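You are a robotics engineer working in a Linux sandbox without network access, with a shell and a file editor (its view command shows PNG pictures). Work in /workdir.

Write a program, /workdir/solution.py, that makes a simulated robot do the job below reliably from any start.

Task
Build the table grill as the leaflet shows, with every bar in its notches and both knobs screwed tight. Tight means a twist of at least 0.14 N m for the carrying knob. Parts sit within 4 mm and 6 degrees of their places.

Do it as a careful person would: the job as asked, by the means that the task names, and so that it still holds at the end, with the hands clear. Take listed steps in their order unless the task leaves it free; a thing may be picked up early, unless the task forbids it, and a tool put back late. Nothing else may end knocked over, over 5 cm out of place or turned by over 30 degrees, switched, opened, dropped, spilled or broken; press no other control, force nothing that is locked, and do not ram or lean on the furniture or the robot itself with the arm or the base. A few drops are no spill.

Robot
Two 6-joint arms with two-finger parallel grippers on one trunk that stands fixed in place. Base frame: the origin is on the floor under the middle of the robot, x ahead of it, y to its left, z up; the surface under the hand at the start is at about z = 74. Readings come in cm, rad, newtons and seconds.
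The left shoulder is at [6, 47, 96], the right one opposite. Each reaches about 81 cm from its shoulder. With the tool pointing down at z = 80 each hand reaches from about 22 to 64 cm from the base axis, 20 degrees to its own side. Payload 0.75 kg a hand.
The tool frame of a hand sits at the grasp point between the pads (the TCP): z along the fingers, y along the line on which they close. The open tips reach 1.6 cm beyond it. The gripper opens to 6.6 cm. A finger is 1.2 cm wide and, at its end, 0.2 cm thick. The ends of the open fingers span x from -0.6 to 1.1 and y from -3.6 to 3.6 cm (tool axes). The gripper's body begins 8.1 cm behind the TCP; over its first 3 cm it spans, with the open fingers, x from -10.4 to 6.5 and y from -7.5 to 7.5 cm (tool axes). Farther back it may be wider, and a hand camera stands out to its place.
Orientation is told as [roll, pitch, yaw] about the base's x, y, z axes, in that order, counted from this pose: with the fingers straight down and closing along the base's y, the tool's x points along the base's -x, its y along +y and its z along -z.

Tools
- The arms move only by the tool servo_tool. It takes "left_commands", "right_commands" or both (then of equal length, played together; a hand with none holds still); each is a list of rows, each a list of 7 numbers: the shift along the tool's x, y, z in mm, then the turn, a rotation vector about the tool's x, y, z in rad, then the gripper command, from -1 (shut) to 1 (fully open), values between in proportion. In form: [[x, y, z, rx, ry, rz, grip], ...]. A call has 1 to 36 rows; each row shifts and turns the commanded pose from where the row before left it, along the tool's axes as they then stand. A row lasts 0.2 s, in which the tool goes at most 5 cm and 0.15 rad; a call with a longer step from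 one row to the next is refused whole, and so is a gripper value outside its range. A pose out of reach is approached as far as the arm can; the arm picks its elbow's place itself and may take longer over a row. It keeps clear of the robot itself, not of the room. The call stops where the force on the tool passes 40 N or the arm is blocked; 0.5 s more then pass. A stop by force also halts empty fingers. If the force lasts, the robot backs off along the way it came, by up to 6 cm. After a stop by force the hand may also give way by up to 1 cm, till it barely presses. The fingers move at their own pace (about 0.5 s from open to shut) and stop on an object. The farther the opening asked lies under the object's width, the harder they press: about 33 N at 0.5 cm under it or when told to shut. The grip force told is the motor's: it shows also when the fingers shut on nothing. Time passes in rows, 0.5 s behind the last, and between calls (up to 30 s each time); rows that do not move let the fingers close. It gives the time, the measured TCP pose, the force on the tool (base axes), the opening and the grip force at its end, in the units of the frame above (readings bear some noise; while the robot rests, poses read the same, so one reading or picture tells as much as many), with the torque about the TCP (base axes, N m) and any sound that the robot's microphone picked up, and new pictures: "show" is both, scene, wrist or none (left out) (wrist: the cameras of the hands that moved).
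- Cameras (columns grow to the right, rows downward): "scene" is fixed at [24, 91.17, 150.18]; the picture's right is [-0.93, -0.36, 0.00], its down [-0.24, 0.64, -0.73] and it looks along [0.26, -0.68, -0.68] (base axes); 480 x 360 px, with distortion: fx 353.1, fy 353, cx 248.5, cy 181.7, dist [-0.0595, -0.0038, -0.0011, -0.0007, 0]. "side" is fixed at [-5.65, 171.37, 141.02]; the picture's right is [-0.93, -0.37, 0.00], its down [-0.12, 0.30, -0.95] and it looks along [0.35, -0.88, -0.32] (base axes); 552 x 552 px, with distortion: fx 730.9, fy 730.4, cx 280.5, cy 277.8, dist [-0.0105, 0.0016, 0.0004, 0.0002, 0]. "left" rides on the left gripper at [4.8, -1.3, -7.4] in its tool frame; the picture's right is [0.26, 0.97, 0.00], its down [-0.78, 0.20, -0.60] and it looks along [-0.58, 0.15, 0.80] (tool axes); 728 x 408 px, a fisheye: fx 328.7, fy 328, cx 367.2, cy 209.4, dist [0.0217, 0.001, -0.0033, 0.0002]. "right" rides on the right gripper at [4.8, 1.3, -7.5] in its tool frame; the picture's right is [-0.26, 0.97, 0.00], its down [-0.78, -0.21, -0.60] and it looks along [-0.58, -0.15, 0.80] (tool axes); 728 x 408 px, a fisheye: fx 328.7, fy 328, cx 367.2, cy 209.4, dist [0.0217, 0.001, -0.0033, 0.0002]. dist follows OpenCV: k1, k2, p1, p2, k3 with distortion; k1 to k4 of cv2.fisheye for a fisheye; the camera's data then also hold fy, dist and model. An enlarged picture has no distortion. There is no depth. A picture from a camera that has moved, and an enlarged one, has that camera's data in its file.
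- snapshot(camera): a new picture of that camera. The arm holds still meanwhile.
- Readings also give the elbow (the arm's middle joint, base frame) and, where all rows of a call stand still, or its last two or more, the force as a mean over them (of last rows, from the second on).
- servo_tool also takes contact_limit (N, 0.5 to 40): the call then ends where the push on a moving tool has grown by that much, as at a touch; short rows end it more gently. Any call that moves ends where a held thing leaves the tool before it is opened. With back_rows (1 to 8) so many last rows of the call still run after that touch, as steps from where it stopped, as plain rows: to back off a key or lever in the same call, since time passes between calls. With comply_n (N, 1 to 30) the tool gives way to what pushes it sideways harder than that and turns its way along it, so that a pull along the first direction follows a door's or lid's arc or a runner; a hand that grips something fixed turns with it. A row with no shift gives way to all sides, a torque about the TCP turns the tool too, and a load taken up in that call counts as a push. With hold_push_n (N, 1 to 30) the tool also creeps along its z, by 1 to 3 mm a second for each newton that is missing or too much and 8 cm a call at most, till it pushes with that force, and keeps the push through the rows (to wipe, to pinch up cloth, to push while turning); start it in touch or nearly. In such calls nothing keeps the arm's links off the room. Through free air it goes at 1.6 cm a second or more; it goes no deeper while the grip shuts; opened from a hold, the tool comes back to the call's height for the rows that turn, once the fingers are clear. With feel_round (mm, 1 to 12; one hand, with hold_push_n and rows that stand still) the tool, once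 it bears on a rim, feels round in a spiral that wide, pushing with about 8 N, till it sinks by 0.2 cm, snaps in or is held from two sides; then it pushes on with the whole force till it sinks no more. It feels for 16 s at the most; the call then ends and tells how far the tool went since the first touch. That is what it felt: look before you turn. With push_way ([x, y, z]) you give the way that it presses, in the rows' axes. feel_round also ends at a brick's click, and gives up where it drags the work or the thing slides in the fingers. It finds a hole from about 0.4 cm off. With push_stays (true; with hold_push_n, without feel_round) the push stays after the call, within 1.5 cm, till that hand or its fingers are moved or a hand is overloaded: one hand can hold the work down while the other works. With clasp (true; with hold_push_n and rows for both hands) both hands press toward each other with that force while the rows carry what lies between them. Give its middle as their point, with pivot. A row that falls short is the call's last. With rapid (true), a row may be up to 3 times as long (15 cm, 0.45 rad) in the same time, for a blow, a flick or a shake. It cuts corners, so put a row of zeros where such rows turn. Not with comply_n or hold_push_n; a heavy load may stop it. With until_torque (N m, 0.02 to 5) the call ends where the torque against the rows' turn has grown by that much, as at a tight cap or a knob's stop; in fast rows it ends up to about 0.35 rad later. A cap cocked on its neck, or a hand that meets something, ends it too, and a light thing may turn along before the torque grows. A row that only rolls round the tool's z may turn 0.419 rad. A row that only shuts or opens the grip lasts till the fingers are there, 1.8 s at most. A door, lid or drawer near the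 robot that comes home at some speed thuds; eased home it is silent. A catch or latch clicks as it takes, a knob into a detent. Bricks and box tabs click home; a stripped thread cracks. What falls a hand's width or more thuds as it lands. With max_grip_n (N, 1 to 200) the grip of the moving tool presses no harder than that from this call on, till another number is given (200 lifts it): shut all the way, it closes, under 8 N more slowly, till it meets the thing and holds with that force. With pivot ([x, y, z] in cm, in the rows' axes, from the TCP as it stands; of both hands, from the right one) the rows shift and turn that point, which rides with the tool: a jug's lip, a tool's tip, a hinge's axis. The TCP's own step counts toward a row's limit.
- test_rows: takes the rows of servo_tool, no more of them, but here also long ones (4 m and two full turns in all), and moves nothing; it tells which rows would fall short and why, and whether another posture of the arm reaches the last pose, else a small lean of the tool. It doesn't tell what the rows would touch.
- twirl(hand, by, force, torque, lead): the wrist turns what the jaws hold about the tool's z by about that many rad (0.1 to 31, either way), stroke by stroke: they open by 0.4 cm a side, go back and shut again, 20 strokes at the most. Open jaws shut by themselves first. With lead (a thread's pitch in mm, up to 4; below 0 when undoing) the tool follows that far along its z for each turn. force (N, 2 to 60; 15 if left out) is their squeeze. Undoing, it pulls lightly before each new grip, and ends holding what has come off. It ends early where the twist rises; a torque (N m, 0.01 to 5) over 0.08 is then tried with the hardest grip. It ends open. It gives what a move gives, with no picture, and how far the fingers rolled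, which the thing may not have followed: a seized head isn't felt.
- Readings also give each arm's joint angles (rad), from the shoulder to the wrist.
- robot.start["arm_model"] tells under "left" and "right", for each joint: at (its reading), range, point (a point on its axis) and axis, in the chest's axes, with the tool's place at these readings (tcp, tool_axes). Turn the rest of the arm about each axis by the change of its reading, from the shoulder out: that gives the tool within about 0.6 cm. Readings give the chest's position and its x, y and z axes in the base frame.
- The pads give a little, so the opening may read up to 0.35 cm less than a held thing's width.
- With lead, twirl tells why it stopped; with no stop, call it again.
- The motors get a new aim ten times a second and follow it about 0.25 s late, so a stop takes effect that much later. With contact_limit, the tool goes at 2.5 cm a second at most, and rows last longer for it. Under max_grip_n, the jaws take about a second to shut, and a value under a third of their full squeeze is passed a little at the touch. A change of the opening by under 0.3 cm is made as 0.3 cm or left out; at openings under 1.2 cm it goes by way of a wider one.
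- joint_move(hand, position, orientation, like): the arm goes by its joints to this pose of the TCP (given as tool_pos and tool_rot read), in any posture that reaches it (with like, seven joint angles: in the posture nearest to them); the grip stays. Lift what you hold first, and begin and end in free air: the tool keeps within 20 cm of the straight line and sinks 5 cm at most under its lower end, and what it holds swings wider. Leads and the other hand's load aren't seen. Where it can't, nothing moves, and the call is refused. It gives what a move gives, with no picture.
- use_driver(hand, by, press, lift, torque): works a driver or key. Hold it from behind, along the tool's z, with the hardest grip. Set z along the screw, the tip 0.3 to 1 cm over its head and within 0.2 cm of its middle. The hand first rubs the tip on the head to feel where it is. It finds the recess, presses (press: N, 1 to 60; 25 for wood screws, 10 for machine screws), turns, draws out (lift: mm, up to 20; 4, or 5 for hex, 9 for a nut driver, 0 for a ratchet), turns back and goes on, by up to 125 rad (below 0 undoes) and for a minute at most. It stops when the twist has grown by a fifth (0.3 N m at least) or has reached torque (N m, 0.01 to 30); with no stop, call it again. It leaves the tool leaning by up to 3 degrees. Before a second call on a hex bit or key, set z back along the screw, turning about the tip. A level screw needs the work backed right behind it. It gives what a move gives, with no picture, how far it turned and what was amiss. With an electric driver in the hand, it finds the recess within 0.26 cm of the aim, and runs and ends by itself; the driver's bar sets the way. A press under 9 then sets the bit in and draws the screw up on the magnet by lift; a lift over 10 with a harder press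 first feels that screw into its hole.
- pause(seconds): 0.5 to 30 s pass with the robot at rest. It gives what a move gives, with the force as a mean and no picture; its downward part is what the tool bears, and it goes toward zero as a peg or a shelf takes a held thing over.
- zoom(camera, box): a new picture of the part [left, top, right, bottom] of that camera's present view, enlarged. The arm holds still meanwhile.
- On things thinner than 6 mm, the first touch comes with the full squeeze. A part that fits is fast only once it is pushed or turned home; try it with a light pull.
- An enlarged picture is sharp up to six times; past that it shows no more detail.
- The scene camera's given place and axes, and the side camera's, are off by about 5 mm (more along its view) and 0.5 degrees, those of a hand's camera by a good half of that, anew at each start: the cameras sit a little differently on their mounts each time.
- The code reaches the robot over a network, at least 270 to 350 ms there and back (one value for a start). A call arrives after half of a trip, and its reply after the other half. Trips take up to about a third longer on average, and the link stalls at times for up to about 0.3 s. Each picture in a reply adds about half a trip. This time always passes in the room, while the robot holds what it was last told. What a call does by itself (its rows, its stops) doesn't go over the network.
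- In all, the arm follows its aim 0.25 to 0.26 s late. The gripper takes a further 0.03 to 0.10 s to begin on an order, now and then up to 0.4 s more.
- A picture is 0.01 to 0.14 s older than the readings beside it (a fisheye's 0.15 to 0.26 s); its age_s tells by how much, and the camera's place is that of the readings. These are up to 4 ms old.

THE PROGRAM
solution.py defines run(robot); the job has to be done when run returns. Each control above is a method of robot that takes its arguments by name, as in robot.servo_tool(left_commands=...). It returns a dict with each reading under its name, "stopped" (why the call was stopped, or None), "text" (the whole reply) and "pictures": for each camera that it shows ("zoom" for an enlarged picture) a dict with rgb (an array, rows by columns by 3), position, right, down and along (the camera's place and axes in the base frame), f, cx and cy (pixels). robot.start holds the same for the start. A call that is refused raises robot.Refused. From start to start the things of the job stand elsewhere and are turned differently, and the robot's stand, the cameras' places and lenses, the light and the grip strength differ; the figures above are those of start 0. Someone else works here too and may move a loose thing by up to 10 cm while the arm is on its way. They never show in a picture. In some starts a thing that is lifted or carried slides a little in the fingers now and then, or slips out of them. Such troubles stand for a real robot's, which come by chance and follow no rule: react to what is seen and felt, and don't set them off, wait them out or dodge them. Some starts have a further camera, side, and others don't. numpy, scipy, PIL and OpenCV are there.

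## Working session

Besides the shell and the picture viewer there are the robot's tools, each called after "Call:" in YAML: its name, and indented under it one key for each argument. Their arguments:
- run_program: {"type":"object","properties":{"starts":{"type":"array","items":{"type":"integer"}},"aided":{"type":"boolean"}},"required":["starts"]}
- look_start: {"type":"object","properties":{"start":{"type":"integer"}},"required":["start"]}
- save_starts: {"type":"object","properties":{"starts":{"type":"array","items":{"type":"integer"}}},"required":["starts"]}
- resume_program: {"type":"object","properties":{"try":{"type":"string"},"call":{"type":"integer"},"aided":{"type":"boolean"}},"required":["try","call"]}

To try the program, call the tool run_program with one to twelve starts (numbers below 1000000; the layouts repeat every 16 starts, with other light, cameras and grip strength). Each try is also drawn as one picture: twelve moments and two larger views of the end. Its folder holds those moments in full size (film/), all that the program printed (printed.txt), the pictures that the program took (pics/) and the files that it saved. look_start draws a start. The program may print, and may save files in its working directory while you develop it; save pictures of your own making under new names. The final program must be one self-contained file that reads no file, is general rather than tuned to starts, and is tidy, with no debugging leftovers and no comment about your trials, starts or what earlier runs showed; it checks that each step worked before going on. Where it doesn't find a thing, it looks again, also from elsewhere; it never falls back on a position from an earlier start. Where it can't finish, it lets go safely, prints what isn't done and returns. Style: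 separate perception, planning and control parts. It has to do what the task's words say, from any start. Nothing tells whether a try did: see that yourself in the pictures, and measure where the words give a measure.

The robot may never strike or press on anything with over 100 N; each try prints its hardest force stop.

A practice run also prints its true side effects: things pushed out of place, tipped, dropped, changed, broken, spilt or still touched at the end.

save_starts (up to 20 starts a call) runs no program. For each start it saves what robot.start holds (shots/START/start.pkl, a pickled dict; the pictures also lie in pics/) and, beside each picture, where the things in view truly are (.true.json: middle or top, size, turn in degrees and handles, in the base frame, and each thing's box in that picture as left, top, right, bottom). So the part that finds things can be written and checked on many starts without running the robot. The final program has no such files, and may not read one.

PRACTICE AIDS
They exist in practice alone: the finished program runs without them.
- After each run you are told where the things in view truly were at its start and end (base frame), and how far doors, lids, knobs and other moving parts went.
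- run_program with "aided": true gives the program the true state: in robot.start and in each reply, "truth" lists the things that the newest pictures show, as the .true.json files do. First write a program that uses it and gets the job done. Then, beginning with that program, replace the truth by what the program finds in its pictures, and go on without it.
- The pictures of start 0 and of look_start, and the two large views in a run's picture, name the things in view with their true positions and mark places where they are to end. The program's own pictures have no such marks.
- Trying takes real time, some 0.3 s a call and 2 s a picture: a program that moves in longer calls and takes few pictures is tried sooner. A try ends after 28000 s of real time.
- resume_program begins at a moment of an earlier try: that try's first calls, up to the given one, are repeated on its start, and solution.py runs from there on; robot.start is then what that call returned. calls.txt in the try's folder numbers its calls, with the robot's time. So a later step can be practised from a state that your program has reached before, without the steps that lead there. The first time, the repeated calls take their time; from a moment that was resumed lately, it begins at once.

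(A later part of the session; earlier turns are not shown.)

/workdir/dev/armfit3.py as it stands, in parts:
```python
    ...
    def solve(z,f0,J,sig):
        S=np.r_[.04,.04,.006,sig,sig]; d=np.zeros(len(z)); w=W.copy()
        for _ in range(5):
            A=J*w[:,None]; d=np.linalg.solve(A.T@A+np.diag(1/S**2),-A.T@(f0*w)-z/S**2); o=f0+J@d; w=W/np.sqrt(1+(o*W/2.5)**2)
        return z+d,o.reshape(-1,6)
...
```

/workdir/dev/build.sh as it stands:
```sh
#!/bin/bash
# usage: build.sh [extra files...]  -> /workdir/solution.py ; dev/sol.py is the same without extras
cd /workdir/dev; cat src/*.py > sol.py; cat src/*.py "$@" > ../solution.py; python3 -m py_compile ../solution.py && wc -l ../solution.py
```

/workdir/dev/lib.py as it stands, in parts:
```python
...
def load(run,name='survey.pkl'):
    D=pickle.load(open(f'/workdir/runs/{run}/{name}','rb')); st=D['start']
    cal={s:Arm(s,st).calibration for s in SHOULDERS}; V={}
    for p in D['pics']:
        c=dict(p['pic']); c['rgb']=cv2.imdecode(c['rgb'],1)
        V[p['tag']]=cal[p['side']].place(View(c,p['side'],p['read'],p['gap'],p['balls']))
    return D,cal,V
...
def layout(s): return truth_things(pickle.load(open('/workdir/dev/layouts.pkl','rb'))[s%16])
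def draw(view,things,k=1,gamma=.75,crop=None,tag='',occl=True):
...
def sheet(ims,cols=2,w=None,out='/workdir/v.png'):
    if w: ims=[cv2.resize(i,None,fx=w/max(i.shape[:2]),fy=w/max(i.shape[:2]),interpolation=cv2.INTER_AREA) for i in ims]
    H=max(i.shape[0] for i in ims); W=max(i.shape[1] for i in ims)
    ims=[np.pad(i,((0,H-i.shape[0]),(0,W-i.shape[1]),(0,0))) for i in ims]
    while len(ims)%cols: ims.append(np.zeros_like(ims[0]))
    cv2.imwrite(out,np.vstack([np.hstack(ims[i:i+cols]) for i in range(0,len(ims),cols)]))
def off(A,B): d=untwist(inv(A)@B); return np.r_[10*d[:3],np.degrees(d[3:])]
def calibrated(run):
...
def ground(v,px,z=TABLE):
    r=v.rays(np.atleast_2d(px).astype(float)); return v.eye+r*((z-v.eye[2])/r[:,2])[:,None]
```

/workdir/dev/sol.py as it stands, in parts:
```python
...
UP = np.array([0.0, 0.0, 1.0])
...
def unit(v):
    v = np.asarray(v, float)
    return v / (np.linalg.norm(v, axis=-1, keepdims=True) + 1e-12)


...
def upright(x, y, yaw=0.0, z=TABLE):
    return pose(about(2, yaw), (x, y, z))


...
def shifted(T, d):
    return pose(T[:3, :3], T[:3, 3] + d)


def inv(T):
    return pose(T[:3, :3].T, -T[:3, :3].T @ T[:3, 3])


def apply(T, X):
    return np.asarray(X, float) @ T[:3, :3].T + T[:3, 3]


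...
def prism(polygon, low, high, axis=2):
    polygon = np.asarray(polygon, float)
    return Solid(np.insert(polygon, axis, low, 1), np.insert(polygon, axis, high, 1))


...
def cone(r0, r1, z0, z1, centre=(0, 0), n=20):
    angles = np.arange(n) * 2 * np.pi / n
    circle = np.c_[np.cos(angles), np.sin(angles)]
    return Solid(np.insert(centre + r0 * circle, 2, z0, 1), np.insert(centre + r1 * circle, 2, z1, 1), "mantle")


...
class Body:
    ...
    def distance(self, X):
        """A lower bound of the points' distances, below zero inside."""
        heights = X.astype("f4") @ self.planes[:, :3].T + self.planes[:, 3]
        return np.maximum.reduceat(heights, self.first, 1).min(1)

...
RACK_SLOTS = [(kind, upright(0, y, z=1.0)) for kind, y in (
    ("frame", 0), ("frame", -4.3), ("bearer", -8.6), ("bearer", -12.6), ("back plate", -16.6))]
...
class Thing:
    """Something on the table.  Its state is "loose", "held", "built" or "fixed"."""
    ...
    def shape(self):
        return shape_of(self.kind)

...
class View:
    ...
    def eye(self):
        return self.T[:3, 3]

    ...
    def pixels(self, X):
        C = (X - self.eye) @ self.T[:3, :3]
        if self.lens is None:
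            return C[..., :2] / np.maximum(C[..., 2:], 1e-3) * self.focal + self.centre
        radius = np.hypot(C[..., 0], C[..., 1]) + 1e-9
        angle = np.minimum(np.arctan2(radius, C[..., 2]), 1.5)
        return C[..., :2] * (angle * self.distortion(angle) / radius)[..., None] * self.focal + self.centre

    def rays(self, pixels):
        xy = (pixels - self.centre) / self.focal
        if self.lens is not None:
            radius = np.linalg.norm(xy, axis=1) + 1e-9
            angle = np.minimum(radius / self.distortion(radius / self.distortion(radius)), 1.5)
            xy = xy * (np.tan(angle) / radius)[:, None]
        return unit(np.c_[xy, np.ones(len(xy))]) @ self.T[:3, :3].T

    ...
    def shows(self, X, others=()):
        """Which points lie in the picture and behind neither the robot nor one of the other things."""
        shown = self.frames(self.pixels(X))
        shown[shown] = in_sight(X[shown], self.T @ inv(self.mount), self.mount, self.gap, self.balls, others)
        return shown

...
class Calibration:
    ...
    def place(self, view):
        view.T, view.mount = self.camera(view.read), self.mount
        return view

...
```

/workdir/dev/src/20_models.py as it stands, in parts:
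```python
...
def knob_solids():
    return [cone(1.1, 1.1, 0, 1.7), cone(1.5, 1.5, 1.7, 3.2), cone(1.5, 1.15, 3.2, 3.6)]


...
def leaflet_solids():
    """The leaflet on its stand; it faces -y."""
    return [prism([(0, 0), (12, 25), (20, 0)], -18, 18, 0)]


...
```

Call:
run_program:
  starts: [35]
  aided: true

```text
start 35: the program ran to its end; ended at 284 s after 141 calls; force stops 0; side effects: none; picture: runs/012_start35/film.png
truly, at the start (base frame, cm): grill firebox middle [40.6, -1.7, 78.1], turned -89.0 degrees; fire brick middle [28.8, 47.0, 75.3], turned -161.0 degrees; fire brick middle [25.5, 33.0, 75.3], turned 91.0 degrees; fire brick middle [26.9, 16.7, 75.3], turned -99.0 degrees; end frame middle [40.0, -18.5, 80.4], turned 0.0 degrees; notched bearer middle [40.0, -27.1, 76.2], turned 0.0 degrees; end frame middle [40.0, -22.8, 80.4], turned 0.0 degrees; notched bearer middle [40.0, -31.1, 76.2], turned 0.0 degrees; grill bar middle [53.0, 37.9, 75.0], turned -90.0 degrees; grill bar middle [57.7, 45.5, 75.0], turned 92.0 degrees; grill bar middle [48.1, 32.6, 75.0], turned -80.0 degrees; grill bar middle [45.3, 27.1, 75.0], turned -89.0 degrees; grill bar middle [55.6, -7.5, 75.0], turned -175.0 degrees; grill bar middle [47.5, 18.3, 75.0], turned 110.0 degrees; grease cup middle [23.3, -12.7, 75.6], turned 45.0 degrees; grease gutter middle [59.2, -45.5, 74.8], turned 76.0 degrees
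truly, at the end (base frame, cm): grill firebox middle [40.6, -1.7, 78.1], turned -89.0 degrees; fire brick middle [28.8, 47.0, 75.3], turned -161.0 degrees; fire brick middle [25.5, 33.0, 75.3], turned 91.0 degrees; fire brick middle [26.9, 16.7, 75.3], turned -99.0 degrees; end frame middle [40.0, -18.5, 80.4], turned 0.0 degrees; notched bearer middle [40.0, -27.1, 76.2], turned 0.0 degrees; end frame middle [40.0, -22.8, 80.4], turned 0.0 degrees; notched bearer middle [40.0, -31.1, 76.2], turned 0.0 degrees; grill bar middle [53.0, 37.9, 75.0], turned -90.0 degrees; grill bar middle [57.7, 45.5, 75.0], turned 92.0 degrees; grill bar middle [48.1, 32.6, 75.0], turned -80.0 degrees; grill bar middle [45.3, 27.1, 75.0], turned -89.0 degrees; grill bar middle [55.6, -7.5, 75.0], turned -175.0 degrees; grill bar middle [47.5, 18.3, 75.0], turned 110.0 degrees; grease cup middle [23.3, -12.7, 75.6], turned 45.0 degrees; grease gutter middle [59.2, -45.5, 74.8], turned 76.0 degrees
no posture knob0
left 1.3/1.3/0.18 1.2/0.2/0.28 0.9/-1.0/0.30 1.4/0.5/0.21 0.3/0.7/0.29 0.7/0.3/0.37
left 1.0/-0.4/0.46 0.6/-3.1/0.26 0.8/0.4/0.09 0.9/1.3/0.56 2.1/-3.8/0.71 1.2/2.1/0.06
left 0.4/1.7/0.31 0.7/0.1/0.18 1.0/0.2/0.15 1.0/-1.1/0.24 0.8/0.4/0.39 1.1/0.0/0.47
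left 0.4/1.4/0.31 0.5/-0.7/0.36 0.6/0.2/0.33 0.5/0.6/0.32 0.7/-0.3/0.28 0.5/0.2/0.43
left 0.2/0.8/0.32 0.6/0.1/0.40 1.4/-1.8/0.32 0.8/0.9/0.18 0.4/0.6/0.28 0.9/0.1/0.19
no posture cup0
no posture cup1
no posture gut0
right 0.9/2.2/0.48 0.2/1.2/0.24 0.2/0.2/0.34 0.5/-0.8/0.26 0.2/0.4/0.46 0.3/0.5/0.22
right 0.4/0.2/0.35 1.2/0.0/0.50 0.4/-0.1/0.07 0.4/-0.1/0.07 0.6/0.7/0.32 0.3/0.4/0.31
right 0.8/0.4/0.17 0.3/0.1/0.41 0.4/-0.9/0.13 0.1/0.2/0.25 0.2/0.9/0.36 0.3/0.3/0.16
right 0.1/0.6/0.38 0.8/-1.7/0.51 0.9/1.0/0.50 0.5/0.0/0.19 0.7/-0.2/0.14 0.4/0.5/0.22
right 1.2/1.3/0.22 1.3/-0.5/0.17 0.7/-0.1/0.25 0.5/0.1/0.28 1.2/0.8/0.35 0.3/0.4/0.42
```

```bash
cd /workdir/dev && export OMP_NUM_THREADS=1 && cat > b3.py <<'E'
from lib import *
D,cal,V,L=calibrated('012_start35'); print([(k,v.size) for k,v in V.items() if k[0] not in 'SC'])
sheet([draw(V[k],[],tag=k) for k in ('Zknob1','Zknob2','Zgut1','Zgut2','Zgut3')],3,600,'/workdir/v.png')
sheet([draw(V[k],[Thing('leaflet',upright(62,0,-np.pi/2))][:0],tag=k) for k in ('leaf0','leaf1','leafr0','plat0')],2,728,'/workdir/v2.png')
pickle.dump((cal,V,L),open('c35.pkl','wb'))
E
python3 b3.py
```

```text
[('knob1', array([728, 408])), ('Zknob1', array([728, 728])), ('knob2', array([728, 408])), ('Zknob2', array([728, 728])), ('leaf0', array([728, 408])), ('leaf1', array([728, 408])), ('plat0', array([728, 408])), ('gut1', array([728, 408])), ('Zgut1', array([728, 728])), ('gut2', array([728, 408])), ('Zgut2', array([728, 728])), ('gut3', array([728, 408])), ('Zgut3', array([728, 728])), ('leafr0', array([728, 408]))]
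```

View /workdir/v.png

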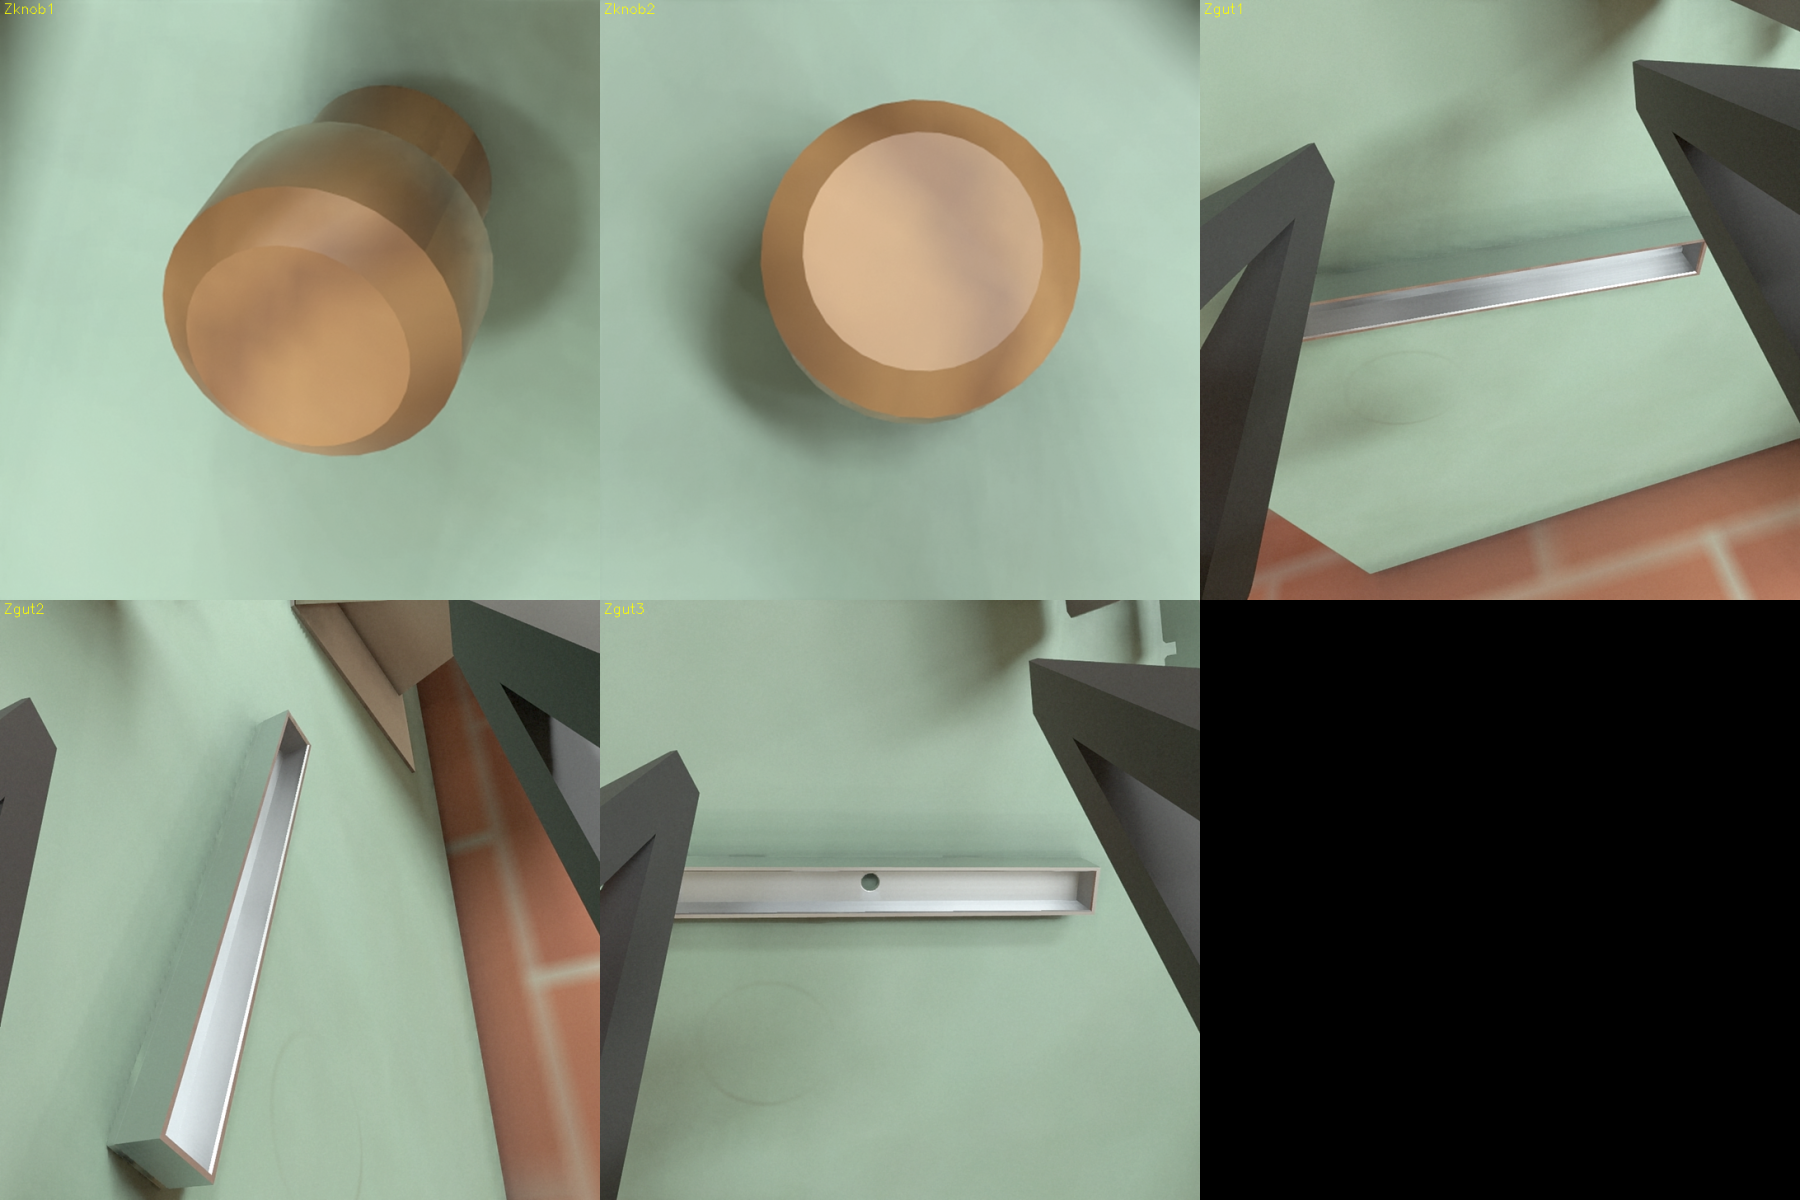

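View /workdir/v2.png

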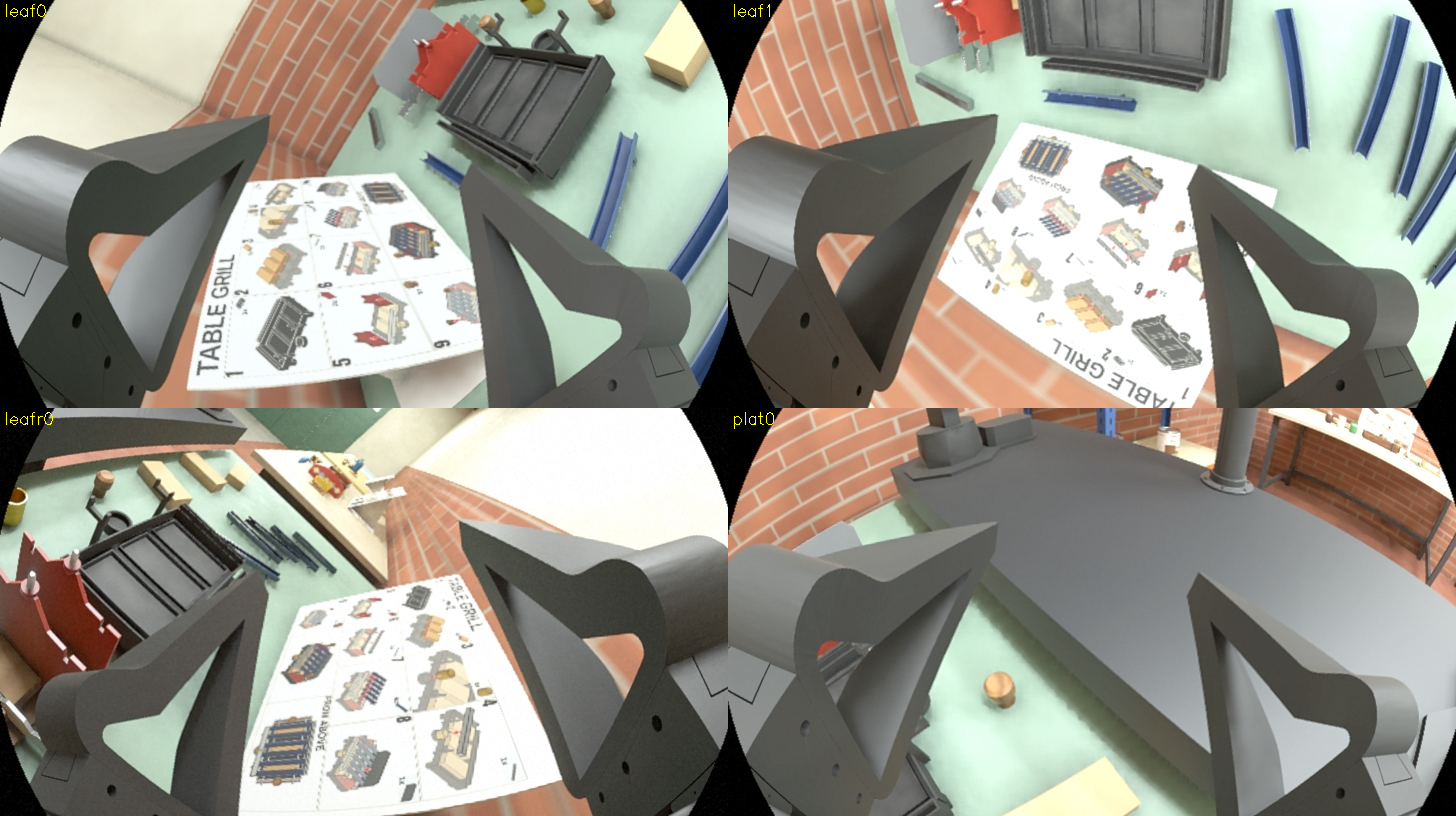

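```bash
cd /workdir/dev && export OMP_NUM_THREADS=1 && cat > b4.py <<'E'
from lib import *
from scipy.optimize import least_squares
cal,V,L=pickle.load(open('c35.pkl','rb')); k=728/600
# knob: picked points (sheet px) on circles
def P(pts,ox,oy): return (np.array(pts,float)-[ox,oy]+.5)*k-.5
obs=[('Zknob1','top',P([(186,325),(222,262),(275,246),(350,265),(410,365),(385,425),(320,446),(240,420)],0,0)),
('Zknob1','head',P([(163,295),(190,222),(272,186),(370,212),(435,275),(462,350),(440,410),(345,456),(200,385)],0,0)),
('Zknob1','hb',P([(335,122),(270,135),(400,137),(460,185),(493,265)],0,0)),
('Zknob1','foot',P([(385,85),(335,100),(440,100),(480,140),(492,185)],0,0)),
('Zknob2','top',P([(803,250),(922,132),(1043,250),(922,371),(838,166),(1008,335)],600,0)),
('Zknob2','head',P([(761,258),(920,100),(1081,258),(920,417),(808,146),(1033,146)],600,0))]
def res(p):
    out=[]
    for v,name,px in obs:
        r,z={'top':(p[4],p[5]),'head':(p[6],p[7]),'hb':(p[6],p[8]),'foot':(p[9],0)}[name]; c=p[:2] if v=='Zknob1' else p[2:4]
        out+=list(np.linalg.norm(ground(V[v],px,74+z)[:,:2]-c,axis=1)-r)
    return np.r_[out,.3*(p[:2]-p[2:4])]
r=least_squares(res,[24,2.8,24,2.8,1.1,3.6,1.5,3.2,1.7,1.1]); print('knob',r.x,np.abs(r.fun).max())
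# leaflet corners
def tri(a):
    A=np.zeros((3,3)); b=np.zeros(3)
    for v,px in a:
        d=V[v].rays(np.array([px],float))[0]; M=np.eye(3)-np.outer(d,d); A+=M; b+=M@V[v].eye
    X=np.linalg.solve(A,b); return X,[np.round(V[v].pixels(X)-px,1) for v,px in a]
print('top-left(title)',tri([('leaf0',(187,389)),('leafr0',(458,575-408))]))
print('top-right',tri([('leaf0',(246,183)),('leaf1',(938-728,277)),('leafr0',(566,783-408))]))
print('bottom-right',tri([('leaf0',(397,173)),('leaf1',(1023-728,123)),('leafr0',(300,606-408))][:2]))
print('bottom-left',tri([('leaf1',(1277-728,187)),('leafr0',(300,606-408))]))
v=V['plat0']; print('platform top edge',ground(v,np.array([[893-728,470-408],[1000-728,575-408],[1205-728,757-408]]),83),ground(v,np.array([[893-728,470-408],[1000-728,575-408],[1205-728,757-408]]),81))
g=[t for t in L if t.kind=='gutter'][0]; print(pickle.load(open('layouts.pkl','rb'))[3])
E
python3 b4.py
```

```text
knob [24.2   2.74 24.08  2.79  1.1   3.67  1.49  3.28  1.85  1.08] 0.04241429767250837
top-left(title) (array([ 76.27,  19.68, 100.31]), [array([-1.2, -0.3]), array([-0.5,  0.3])])
top-right (array([ 77.26, -22.55,  99.76]), [array([-6.8,  0.1]), array([ 0.2, -3.7]), array([-8.7,  2.7])])
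bottom-right (array([ 61.93, -21.5 ,  74.77]), [array([-1.4,  0.2]), array([ 0.9, -1.3])])
bottom-left (array([60.87, 19.24, 74.74]), [array([-0.2,  1.1]), array([-0.7, -0.1])])
platform top edge [[ 16.12 -59.81  83.  ]
 [ 17.65  -4.51  83.  ]
 [ 18.22  21.42  83.  ]] [[ 15.02 -67.44  81.  ]
 [ 16.69  -6.95  81.  ]
 [ 17.31  21.41  81.  ]]
[{'name': 'grill firebox', 'centre': [40.6, -1.7, 78.1], 'size': [25.2, 19.8, 8.2], 'yaw': -89.0, 'tilt': 0, 'foot_top_z': [74.0, 82.2], 'box': [281, 192, 412, 287]}, {'name': 'fire brick', 'centre': [28.8, 47.0, 75.3], 'size': [5.2, 11.0, 2.6], 'yaw': -161.0, 'tilt': 0, 'foot_top_z': [74.0, 76.6], 'box': [252, 405, 308, 492]}, {'name': 'fire brick', 'centre': [25.5, 33.0, 75.3], 'size': [5.2, 11.0, 2.6], 'yaw': 91.0, 'tilt': 0, 'foot_top_z': [74.0, 76.6], 'box': [308, 356, 394, 418]}, {'name': 'fire brick', 'centre': [26.9, 16.7, 75.3], 'size': [5.2, 11.0, 2.6], 'yaw': -99.0, 'tilt': 0, 'foot_top_z': [74.0, 76.6], 'box': [346, 293, 422, 347]}, {'name': 'end frame', 'centre': [40.0, -18.5, 80.4], 'size': [13.0, 1.4, 10.8], 'yaw': 0.0, 'tilt': 0, 'foot_top_z': [75.0, 85.8], 'box': [358, 162, 421, 217]}, {'name': 'notched bearer', 'centre': [40.0, -27.1, 76.2], 'size': [26.2, 0.4, 2.4], 'yaw': 0.0, 'tilt': 0, 'foot_top_z': [75.0, 77.4], 'box': [346, 171, 460, 208]}, {'name': 'end frame', 'centre': [40.0, -22.8, 80.4], 'size': [13.0, 1.4, 10.8], 'yaw': 0.0, 'tilt': 0, 'foot_top_z': [75.0, 85.8], 'box': [367, 155, 427, 208]}, {'name': 'notched bearer', 'centre': [40.0, -31.1, 76.2], 'size': [26.2, 0.4, 2.4], 'yaw': 0.0, 'tilt': 0, 'foot_top_z': [75.0, 77.4], 'box': [353, 165, 465, 200]}, {'name': 'grill bar', 'centre': [53.0, 37.9, 75.0], 'size': [1.8, 15.0, 1.9], 'yaw': -90.0, 'tilt': 0, 'foot_top_z': [74.0, 75.9], 'box': [132, 320, 217,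 363]}, {'name': 'grill bar', 'centre': [57.7, 45.5, 75.0], 'size': [1.8, 15.0, 1.9], 'yaw': 92.0, 'tilt': 0, 'foot_top_z': [74.0, 75.9], 'box': [74, 338, 162, 383]}, {'name': 'grill bar', 'centre': [48.1, 32.6, 75.0], 'size': [1.8, 15.0, 1.9], 'yaw': -80.0, 'tilt': 0, 'foot_top_z': [74.0, 75.9], 'box': [174, 316, 266, 350]}, {'name': 'grill bar', 'centre': [45.3, 27.1, 75.0], 'size': [1.8, 15.0, 1.9], 'yaw': -89.0, 'tilt': 0, 'foot_top_z': [74.0, 75.9], 'box': [212, 299, 297, 338]}, {'name': 'grill bar', 'centre': [55.6, -7.5, 75.0], 'size': [1.8, 15.0, 1.9], 'yaw': -175.0, 'tilt': 0, 'foot_top_z': [74.0, 75.9], 'box': [279, 194, 314, 233]}, {'name': 'grill bar', 'centre': [47.5, 18.3, 75.0], 'size': [1.8, 15.0, 1.9], 'yaw': 110.0, 'tilt': 0, 'foot_top_z': [74.0, 75.9], 'box': [226, 277, 312, 299]}, {'name': 'grease cup', 'centre': [23.3, -12.7, 75.6], 'size': [3.2, 3.2, 3.2], 'yaw': 45.0, 'tilt': 0, 'foot_top_z': [74.0, 77.2], 'box': [446, 230, 466, 252]}, {'name': 'grease gutter', 'centre': [59.2, -45.5, 74.8], 'size': [20.0, 2.2, 1.7], 'yaw': 76.0, 'tilt': 0, 'foot_top_z': [74.0, 75.7], 'box': [326, 139, 375, 164]}]
```

```bash
cd /workdir/dev && export OMP_NUM_THREADS=1 && python3 - <<'E'
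s=open('src/20_models.py').read()
s=s.replace("[cone(1.1, 1.1, 0, 1.7), cone(1.5, 1.5, 1.7, 3.2), cone(1.5, 1.15, 3.2, 3.6)]","[cone(1.09, 1.09, 0, 1.8), cone(1.5, 1.5, 1.8, 3.23), cone(1.5, 1.1, 3.23, 3.63)]")
s=s.replace("prism([(0, 0), (12, 25), (20, 0)], -18, 18, 0)","prism([(-0.4, 0), (15.4, 26.2), (18, 0)], -21, 21, 0)")
open('src/20_models.py','w').write(s)
E
./build.sh; rm c35.pkl; cat >> lib.py <<'E'
RUNS=sorted(os.path.basename(os.path.dirname(p)) for p in glob.glob('/workdir/runs/01[01]_*/survey.pkl'))
def cached(run):
    f=f'/workdir/runs/{run}/cal.pkl'
    if not os.path.exists(f):
        D,cal,V,L=calibrated(run); pickle.dump(({s:(c.measured_mount,c.errors) for s,c in cal.items()},[t.T for t in L if t.kind=='firebox'][0]),open(f,'wb'))
    D,cal,V=load(run); c,T=pickle.load(open(f,'rb')); L=layout(int(run.split('start')[1]))
    for s in cal: cal[s].measured_mount,cal[s].errors=c[s]
    for v in V.values(): cal[v.side].place(v)
    return D,cal,V,L,T
E
cat > b5.py <<'E'
from lib import *
ims=[]
for run in RUNS:
    D,cal,V,L,T=cached(run); fb=[t for t in L if t.kind=='firebox'][0]
    print(run,off(fb.T,T)[[0,1,5]],np.degrees(cal['left'].errors[:6]),np.degrees(cal['right'].errors[:6]))
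    ims.append(draw(V[['Sr2','Sl2','Sr1','Sl5'][len(ims)%4]],[],gamma=1,tag=run))
sheet(ims,4,450)
E
python3 b5.py
```

```text
1011 ../solution.py
010_start3 [ 3.24 -2.02 -0.18] [-1.18 -0.1   0.17  1.26 -1.68  2.01] [-0.6   0.05  0.2   0.6   1.28 -2.81]
010_start4 [-1.26  1.79  0.43] [-0.61  0.03 -0.02  1.98 -0.79  0.47] [ 0.44  0.42  0.03 -0.74 -1.08 -1.08]
011_start16 [ 1.54 -3.95 -0.2 ] [ 0.39 -0.02 -0.45 -1.54  1.49  1.4 ] [ 0.07 -0.08 -0.16 -0.57  1.74 -2.45]
011_start17 [ 1.89  0.88 -0.65] [-0.94 -0.08 -0.05  1.42 -2.15 -1.56] [-0.28  0.13 -0.32 -0.14  0.53 -2.8 ]
011_start18 [ 1.08 -0.39 -0.09] [ 1.21 -0.3  -0.21 -3.51  1.46  1.2 ] [ 0.33  0.2  -0.21 -1.2   0.12  0.27]
011_start19 [ 3.03 -0.64 -0.22] [-1.1  -0.14  0.04  1.36 -1.69  2.22] [-0.7   0.2   0.07  0.63  1.29 -2.95]
011_start21 [-2.87  2.07  0.31] [-0.46 -0.03 -0.04  1.56 -0.46  0.56] [-0.89  0.07 -0.17  3.16 -0.69  1.46]
011_start23 [-1.7  -1.4   0.66] [ 0.64 -0.01  0.09 -1.    1.12  3.48] [ 0.72 -0.29  0.15 -1.26 -1.1   3.46]
011_start24 [ 0.06 -3.42 -0.52] [-0.11 -0.38  0.06  0.26  0.66  3.16] [-0.38  0.09 -0.13  1.07  0.95 -2.2 ]
011_start25 [-1.38  2.43 -0.09] [ 2.15 -0.4  -0.15 -5.38  0.18 -1.85] [-1.13 -0.63 -0.1   3.45 -1.35 -2.98]
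011_start26 [ 4.85  4.48 -0.18] [-0.62 -0.05  0.09 -0.14 -0.46  0.59] [ 0.64 -0.04 -0.13 -2.83  1.87  1.99]
011_start27 [ 4.68  3.35 -0.11] [ 0.18 -0.14 -0.11 -1.88 -1.71 -0.01] [ 0.16  0.23 -0.09 -1.82 -0.04  1.06]
011_start30 [-5.89  0.73  0.12] [ 0.97 -0.11 -0.07 -0.89  0.86  2.59] [-0.51 -0.44 -0.08  3.49 -1.17 -1.49]
011_start31 [-1.64 -0.24  0.19] [ 0.21 -0.04  0.39 -0.44 -0.11  0.83] [-0.03  0.38  0.12  0.03  0.6  -3.88]
```

View /workdir/v.png

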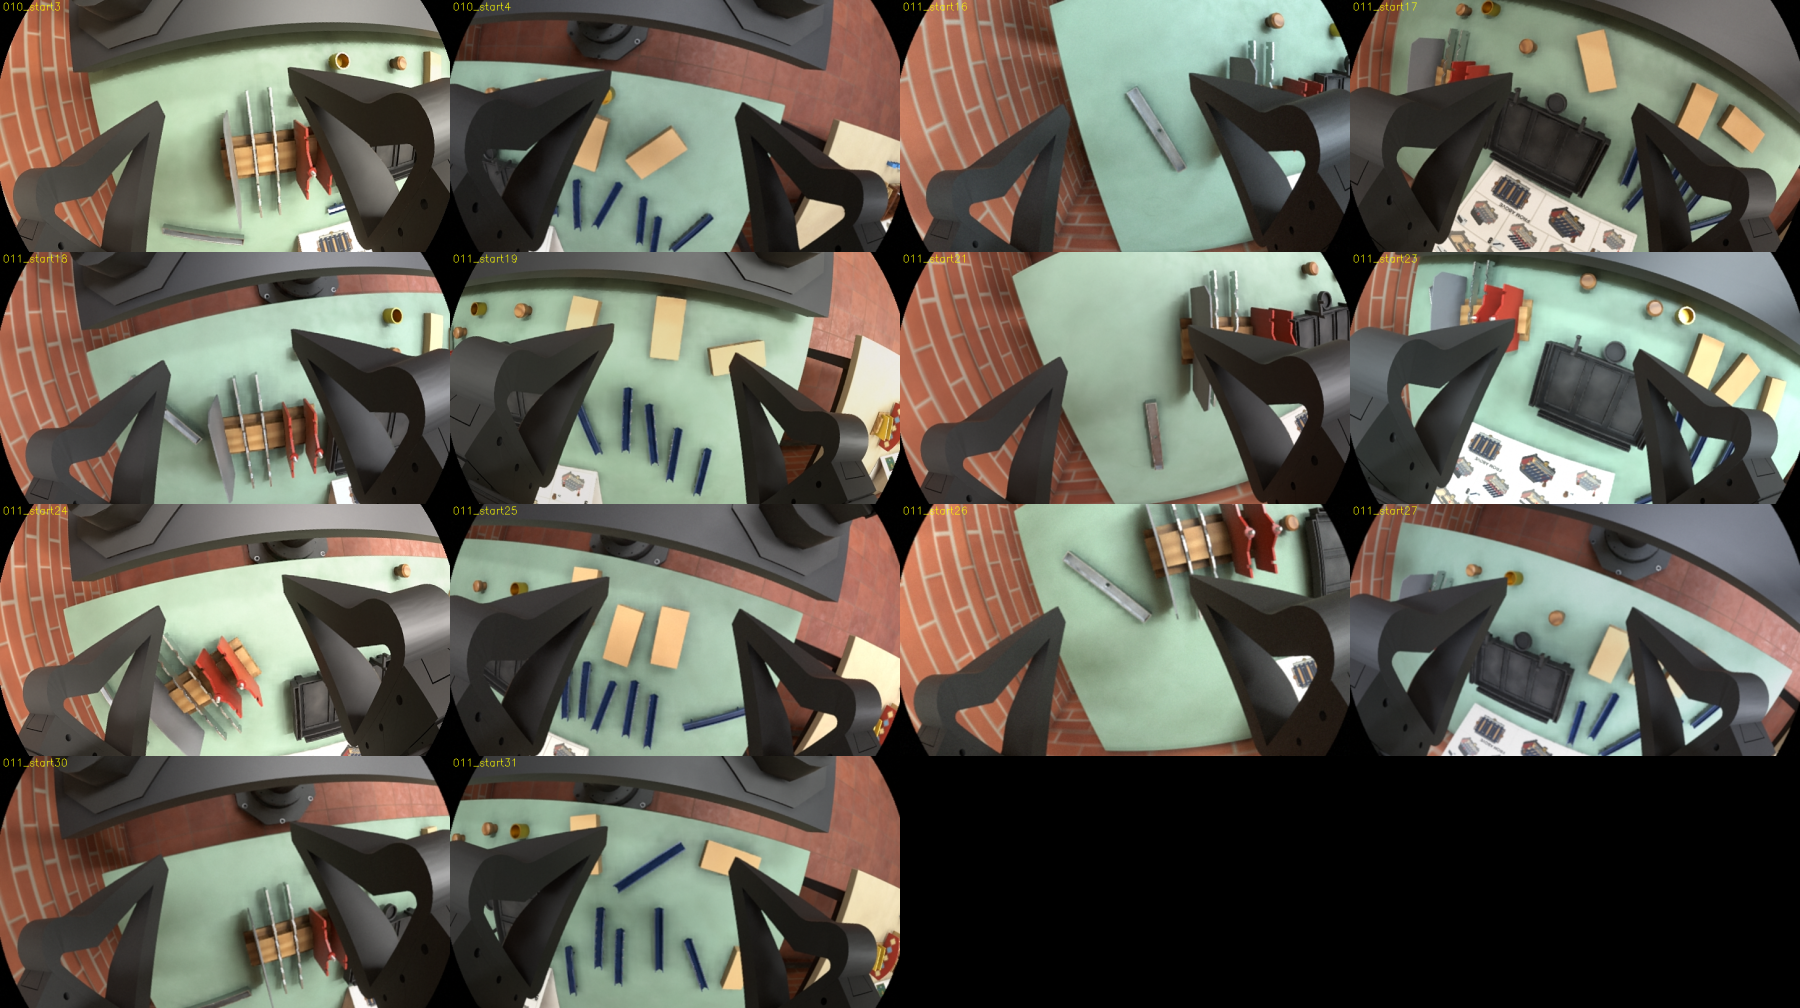

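```bash
cd /workdir/dev && export OMP_NUM_THREADS=1 && cat > b6.py <<'E'
from lib import *
def hues(v):
    lg=np.log(cv2.GaussianBlur(v.rgb.astype('f4'),(0,0),.8)+8)
    f=np.dstack([lg[...,0]-lg[...,1],lg[...,2]-lg[...,1],lg[...,1]])
    g=np.mgrid[28:66:1.,-55:55:1.].reshape(2,-1).T; X=np.c_[g,np.full(len(g),74.)]; X=X[v.shows(X)]
    p=v.pixels(X).round().astype(int); s=f[p[:,1],p[:,0]]; ok=(s[:,0]+.5*s[:,1]<-.08)&(s[:,2]>4.2)
    return f,np.median(s[ok],0),ok.mean()
S={}; rng=np.random.default_rng(0)
for run in RUNS:
    D,cal,V,L,T=cached(run); fr=[t for t in L if t.kind=='frame']; fr.sort(key=lambda t:-t.T[1,3]); R=shifted(fr[0].T,-UP)
    L+= [Thing('rack',R),Thing('back plate',R@RACK_SLOTS[4][1])]; refs=[]
    for k,v in V.items():
        if k[0]!='S': continue
        f,ref,share=hues(v); refs.append(ref)
        for t in L+[None]:
            u=lambda a,b,n=60: rng.uniform(a,b,n)
            if t is None: kind='table'; X=np.c_[u(30,60,300),u(-50,50,300),np.full(300,74)]; X=X[np.all([t.shape.distance(apply(inv(t.T),X))>.8 for t in L],0)]
            else:
                kind=t.kind
                P={'brick':lambda:np.c_[u(-4.5,4.5),u(-1.6,1.6),u(2.6,2.6)],'bar':lambda:np.c_[u(-6.5,6.5),u(-.3,.3),u(1.5,1.5)],'cup':lambda:np.c_[u(-.8,.8),u(-.8,.8),u(3.2,3.2)],
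                 'gutter':lambda:np.c_[u(-9,9),u(-.5,.5),u(1.7,1.7)],'frame':lambda:np.c_[u(-5,5),np.sign(apply(inv(t.T),v.eye)[1])*u(.25,.25),u(3,6)],'firebox':lambda:np.c_[u(-10,10),u(-6,6),u(3.1,3.1)],
                 'rack':lambda:np.c_[u(-2,2),np.tile([-2.1,-6.4,-10.6,-14.6],15),u(2.4,2.4)],'back plate':lambda:np.c_[u(-8,8),np.sign(apply(inv(t.T),v.eye)[1])*u(.2,.2),u(3,8)]}.get(kind)
                if P is None: continue
                X=apply(t.T,P())
                if kind in('frame','back plate') and abs(unit(apply(inv(t.T),v.eye))[1])<.3: continue
            X=X[v.shows(X,[o for o in L if o is not t])]; p=v.pixels(X).round().astype(int)
            S.setdefault(kind,[]).append(f[p[:,1],p[:,0]]-ref)
    print(run,np.array(refs)[[2,5,8,11]].ravel())
im=np.full((800,1500,3),255,'u1')
cols=dict(table=(0,200,0),brick=(0,160,255),bar=(255,0,0),cup=(0,220,220),gutter=(200,0,200),frame=(0,0,255),firebox=(0,0,0),rack=(30,70,140));cols['back plate']=(200,200,0)
for k,s in S.items():
    s=np.concatenate(s); print(k,len(s),*[np.percentile(s[:,i],[5,50,95]) for i in range(3)])
    for a,b,l in s[rng.permutation(len(s))[:1200]]:
        cv2.circle(im,(int(200+a*400),int(400-b*350)),1,cols[k],-1); cv2.circle(im,(int(950+a*400),int(200-l*250)),1,cols[k],-1)
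for x in (200,400,600,950,1150,1350): cv2.line(im,(x,0),(x,800),(200,200,200))
cv2.line(im,(0,400),(750,400),(200,200,200)); cv2.line(im,(750,200),(1500,200),(200,200,200))
cv2.imwrite('../v.png',im)
E
python3 b6.py
```

```text
010_start3 [-0.15 -0.18  5.32 -0.15 -0.18  5.31 -0.12 -0.18  5.29 -0.12 -0.17  5.47]
010_start4 [-0.17 -0.1   5.21 -0.17 -0.11  5.16 -0.14 -0.14  5.2  -0.14 -0.13  5.2 ]
011_start16 [-0.21 -0.09  5.27 -0.21 -0.09  5.15 -0.21 -0.09  5.19 -0.21 -0.08  5.45]
011_start17 [-0.12 -0.16  5.21 -0.12 -0.16  5.09 -0.1  -0.15  5.23 -0.1  -0.13  5.38]
011_start18 [-0.12 -0.14  5.18 -0.12 -0.14  5.2  -0.15 -0.12  5.24 -0.15 -0.1   5.51]
011_start19 [-0.15 -0.15  5.28 -0.15 -0.15  5.35 -0.14 -0.15  5.31 -0.14 -0.12  5.45]
011_start21 [-0.07 -0.14  5.17 -0.06 -0.14  5.03 -0.13 -0.12  5.2  -0.13 -0.1   5.44]
011_start23 [-0.21 -0.1   5.4  -0.21 -0.1   5.41 -0.19 -0.08  5.35 -0.2  -0.06  5.4 ]
011_start24 [-0.14 -0.14  5.3  -0.14 -0.14  5.22 -0.11 -0.14  5.48 -0.1  -0.13  5.54]
011_start25 [-0.15 -0.13  5.22 -0.15 -0.13  5.19 -0.16 -0.13  5.22 -0.16 -0.12  5.42]
011_start26 [-0.17 -0.12  5.2  -0.17 -0.12  5.13 -0.16 -0.14  5.29 -0.16 -0.13  5.39]
011_start27 [-0.15 -0.04  5.52 -0.18 -0.06  5.28 -0.16 -0.07  5.38 -0.15 -0.06  5.43]
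011_start30 [-0.15 -0.14  5.19 -0.15 -0.14  5.2  -0.14 -0.15  5.14 -0.13 -0.13  5.33]
011_start31 [-0.16 -0.14  5.14 -0.16 -0.14  5.14 -0.15 -0.13  5.15 -0.15 -0.12  5.23]
firebox 3961 [0.13 0.16 0.19] [0.08 0.11 0.13] [-1.33 -0.95 -0.54]
brick 11420 [0.14 0.28 0.38] [-0.22 -0.17  0.03] [0.01 0.12 0.23]
frame 1903 [0.72 1.04 1.31] [-0.36 -0.16 -0.06] [-1.84 -1.45 -1.02]
bar 19769 [-0.27 -0.16  0.02] [0.3  0.61 0.68] [-1.64 -1.31 -0.7 ]
cup 3836 [0.18 0.54 0.81] [-2.04 -1.16 -0.17] [-1.51 -0.66  0.14]
gutter 2617 [0.1  0.14 0.29] [0.02 0.1  0.16] [-0.8  -0.4  -0.04]
rack 2374 [0.32 0.42 0.59] [-0.35 -0.27 -0.16] [-1.1 -0.4 -0. ]
back plate 652 [0.12 0.14 0.2 ] [-0.01  0.13  0.15] [-1.03 -0.43 -0.28]
table 11382 [-0.02 -0.    0.06] [-0.03  0.    0.04] [-0.49  0.01  0.16]
```

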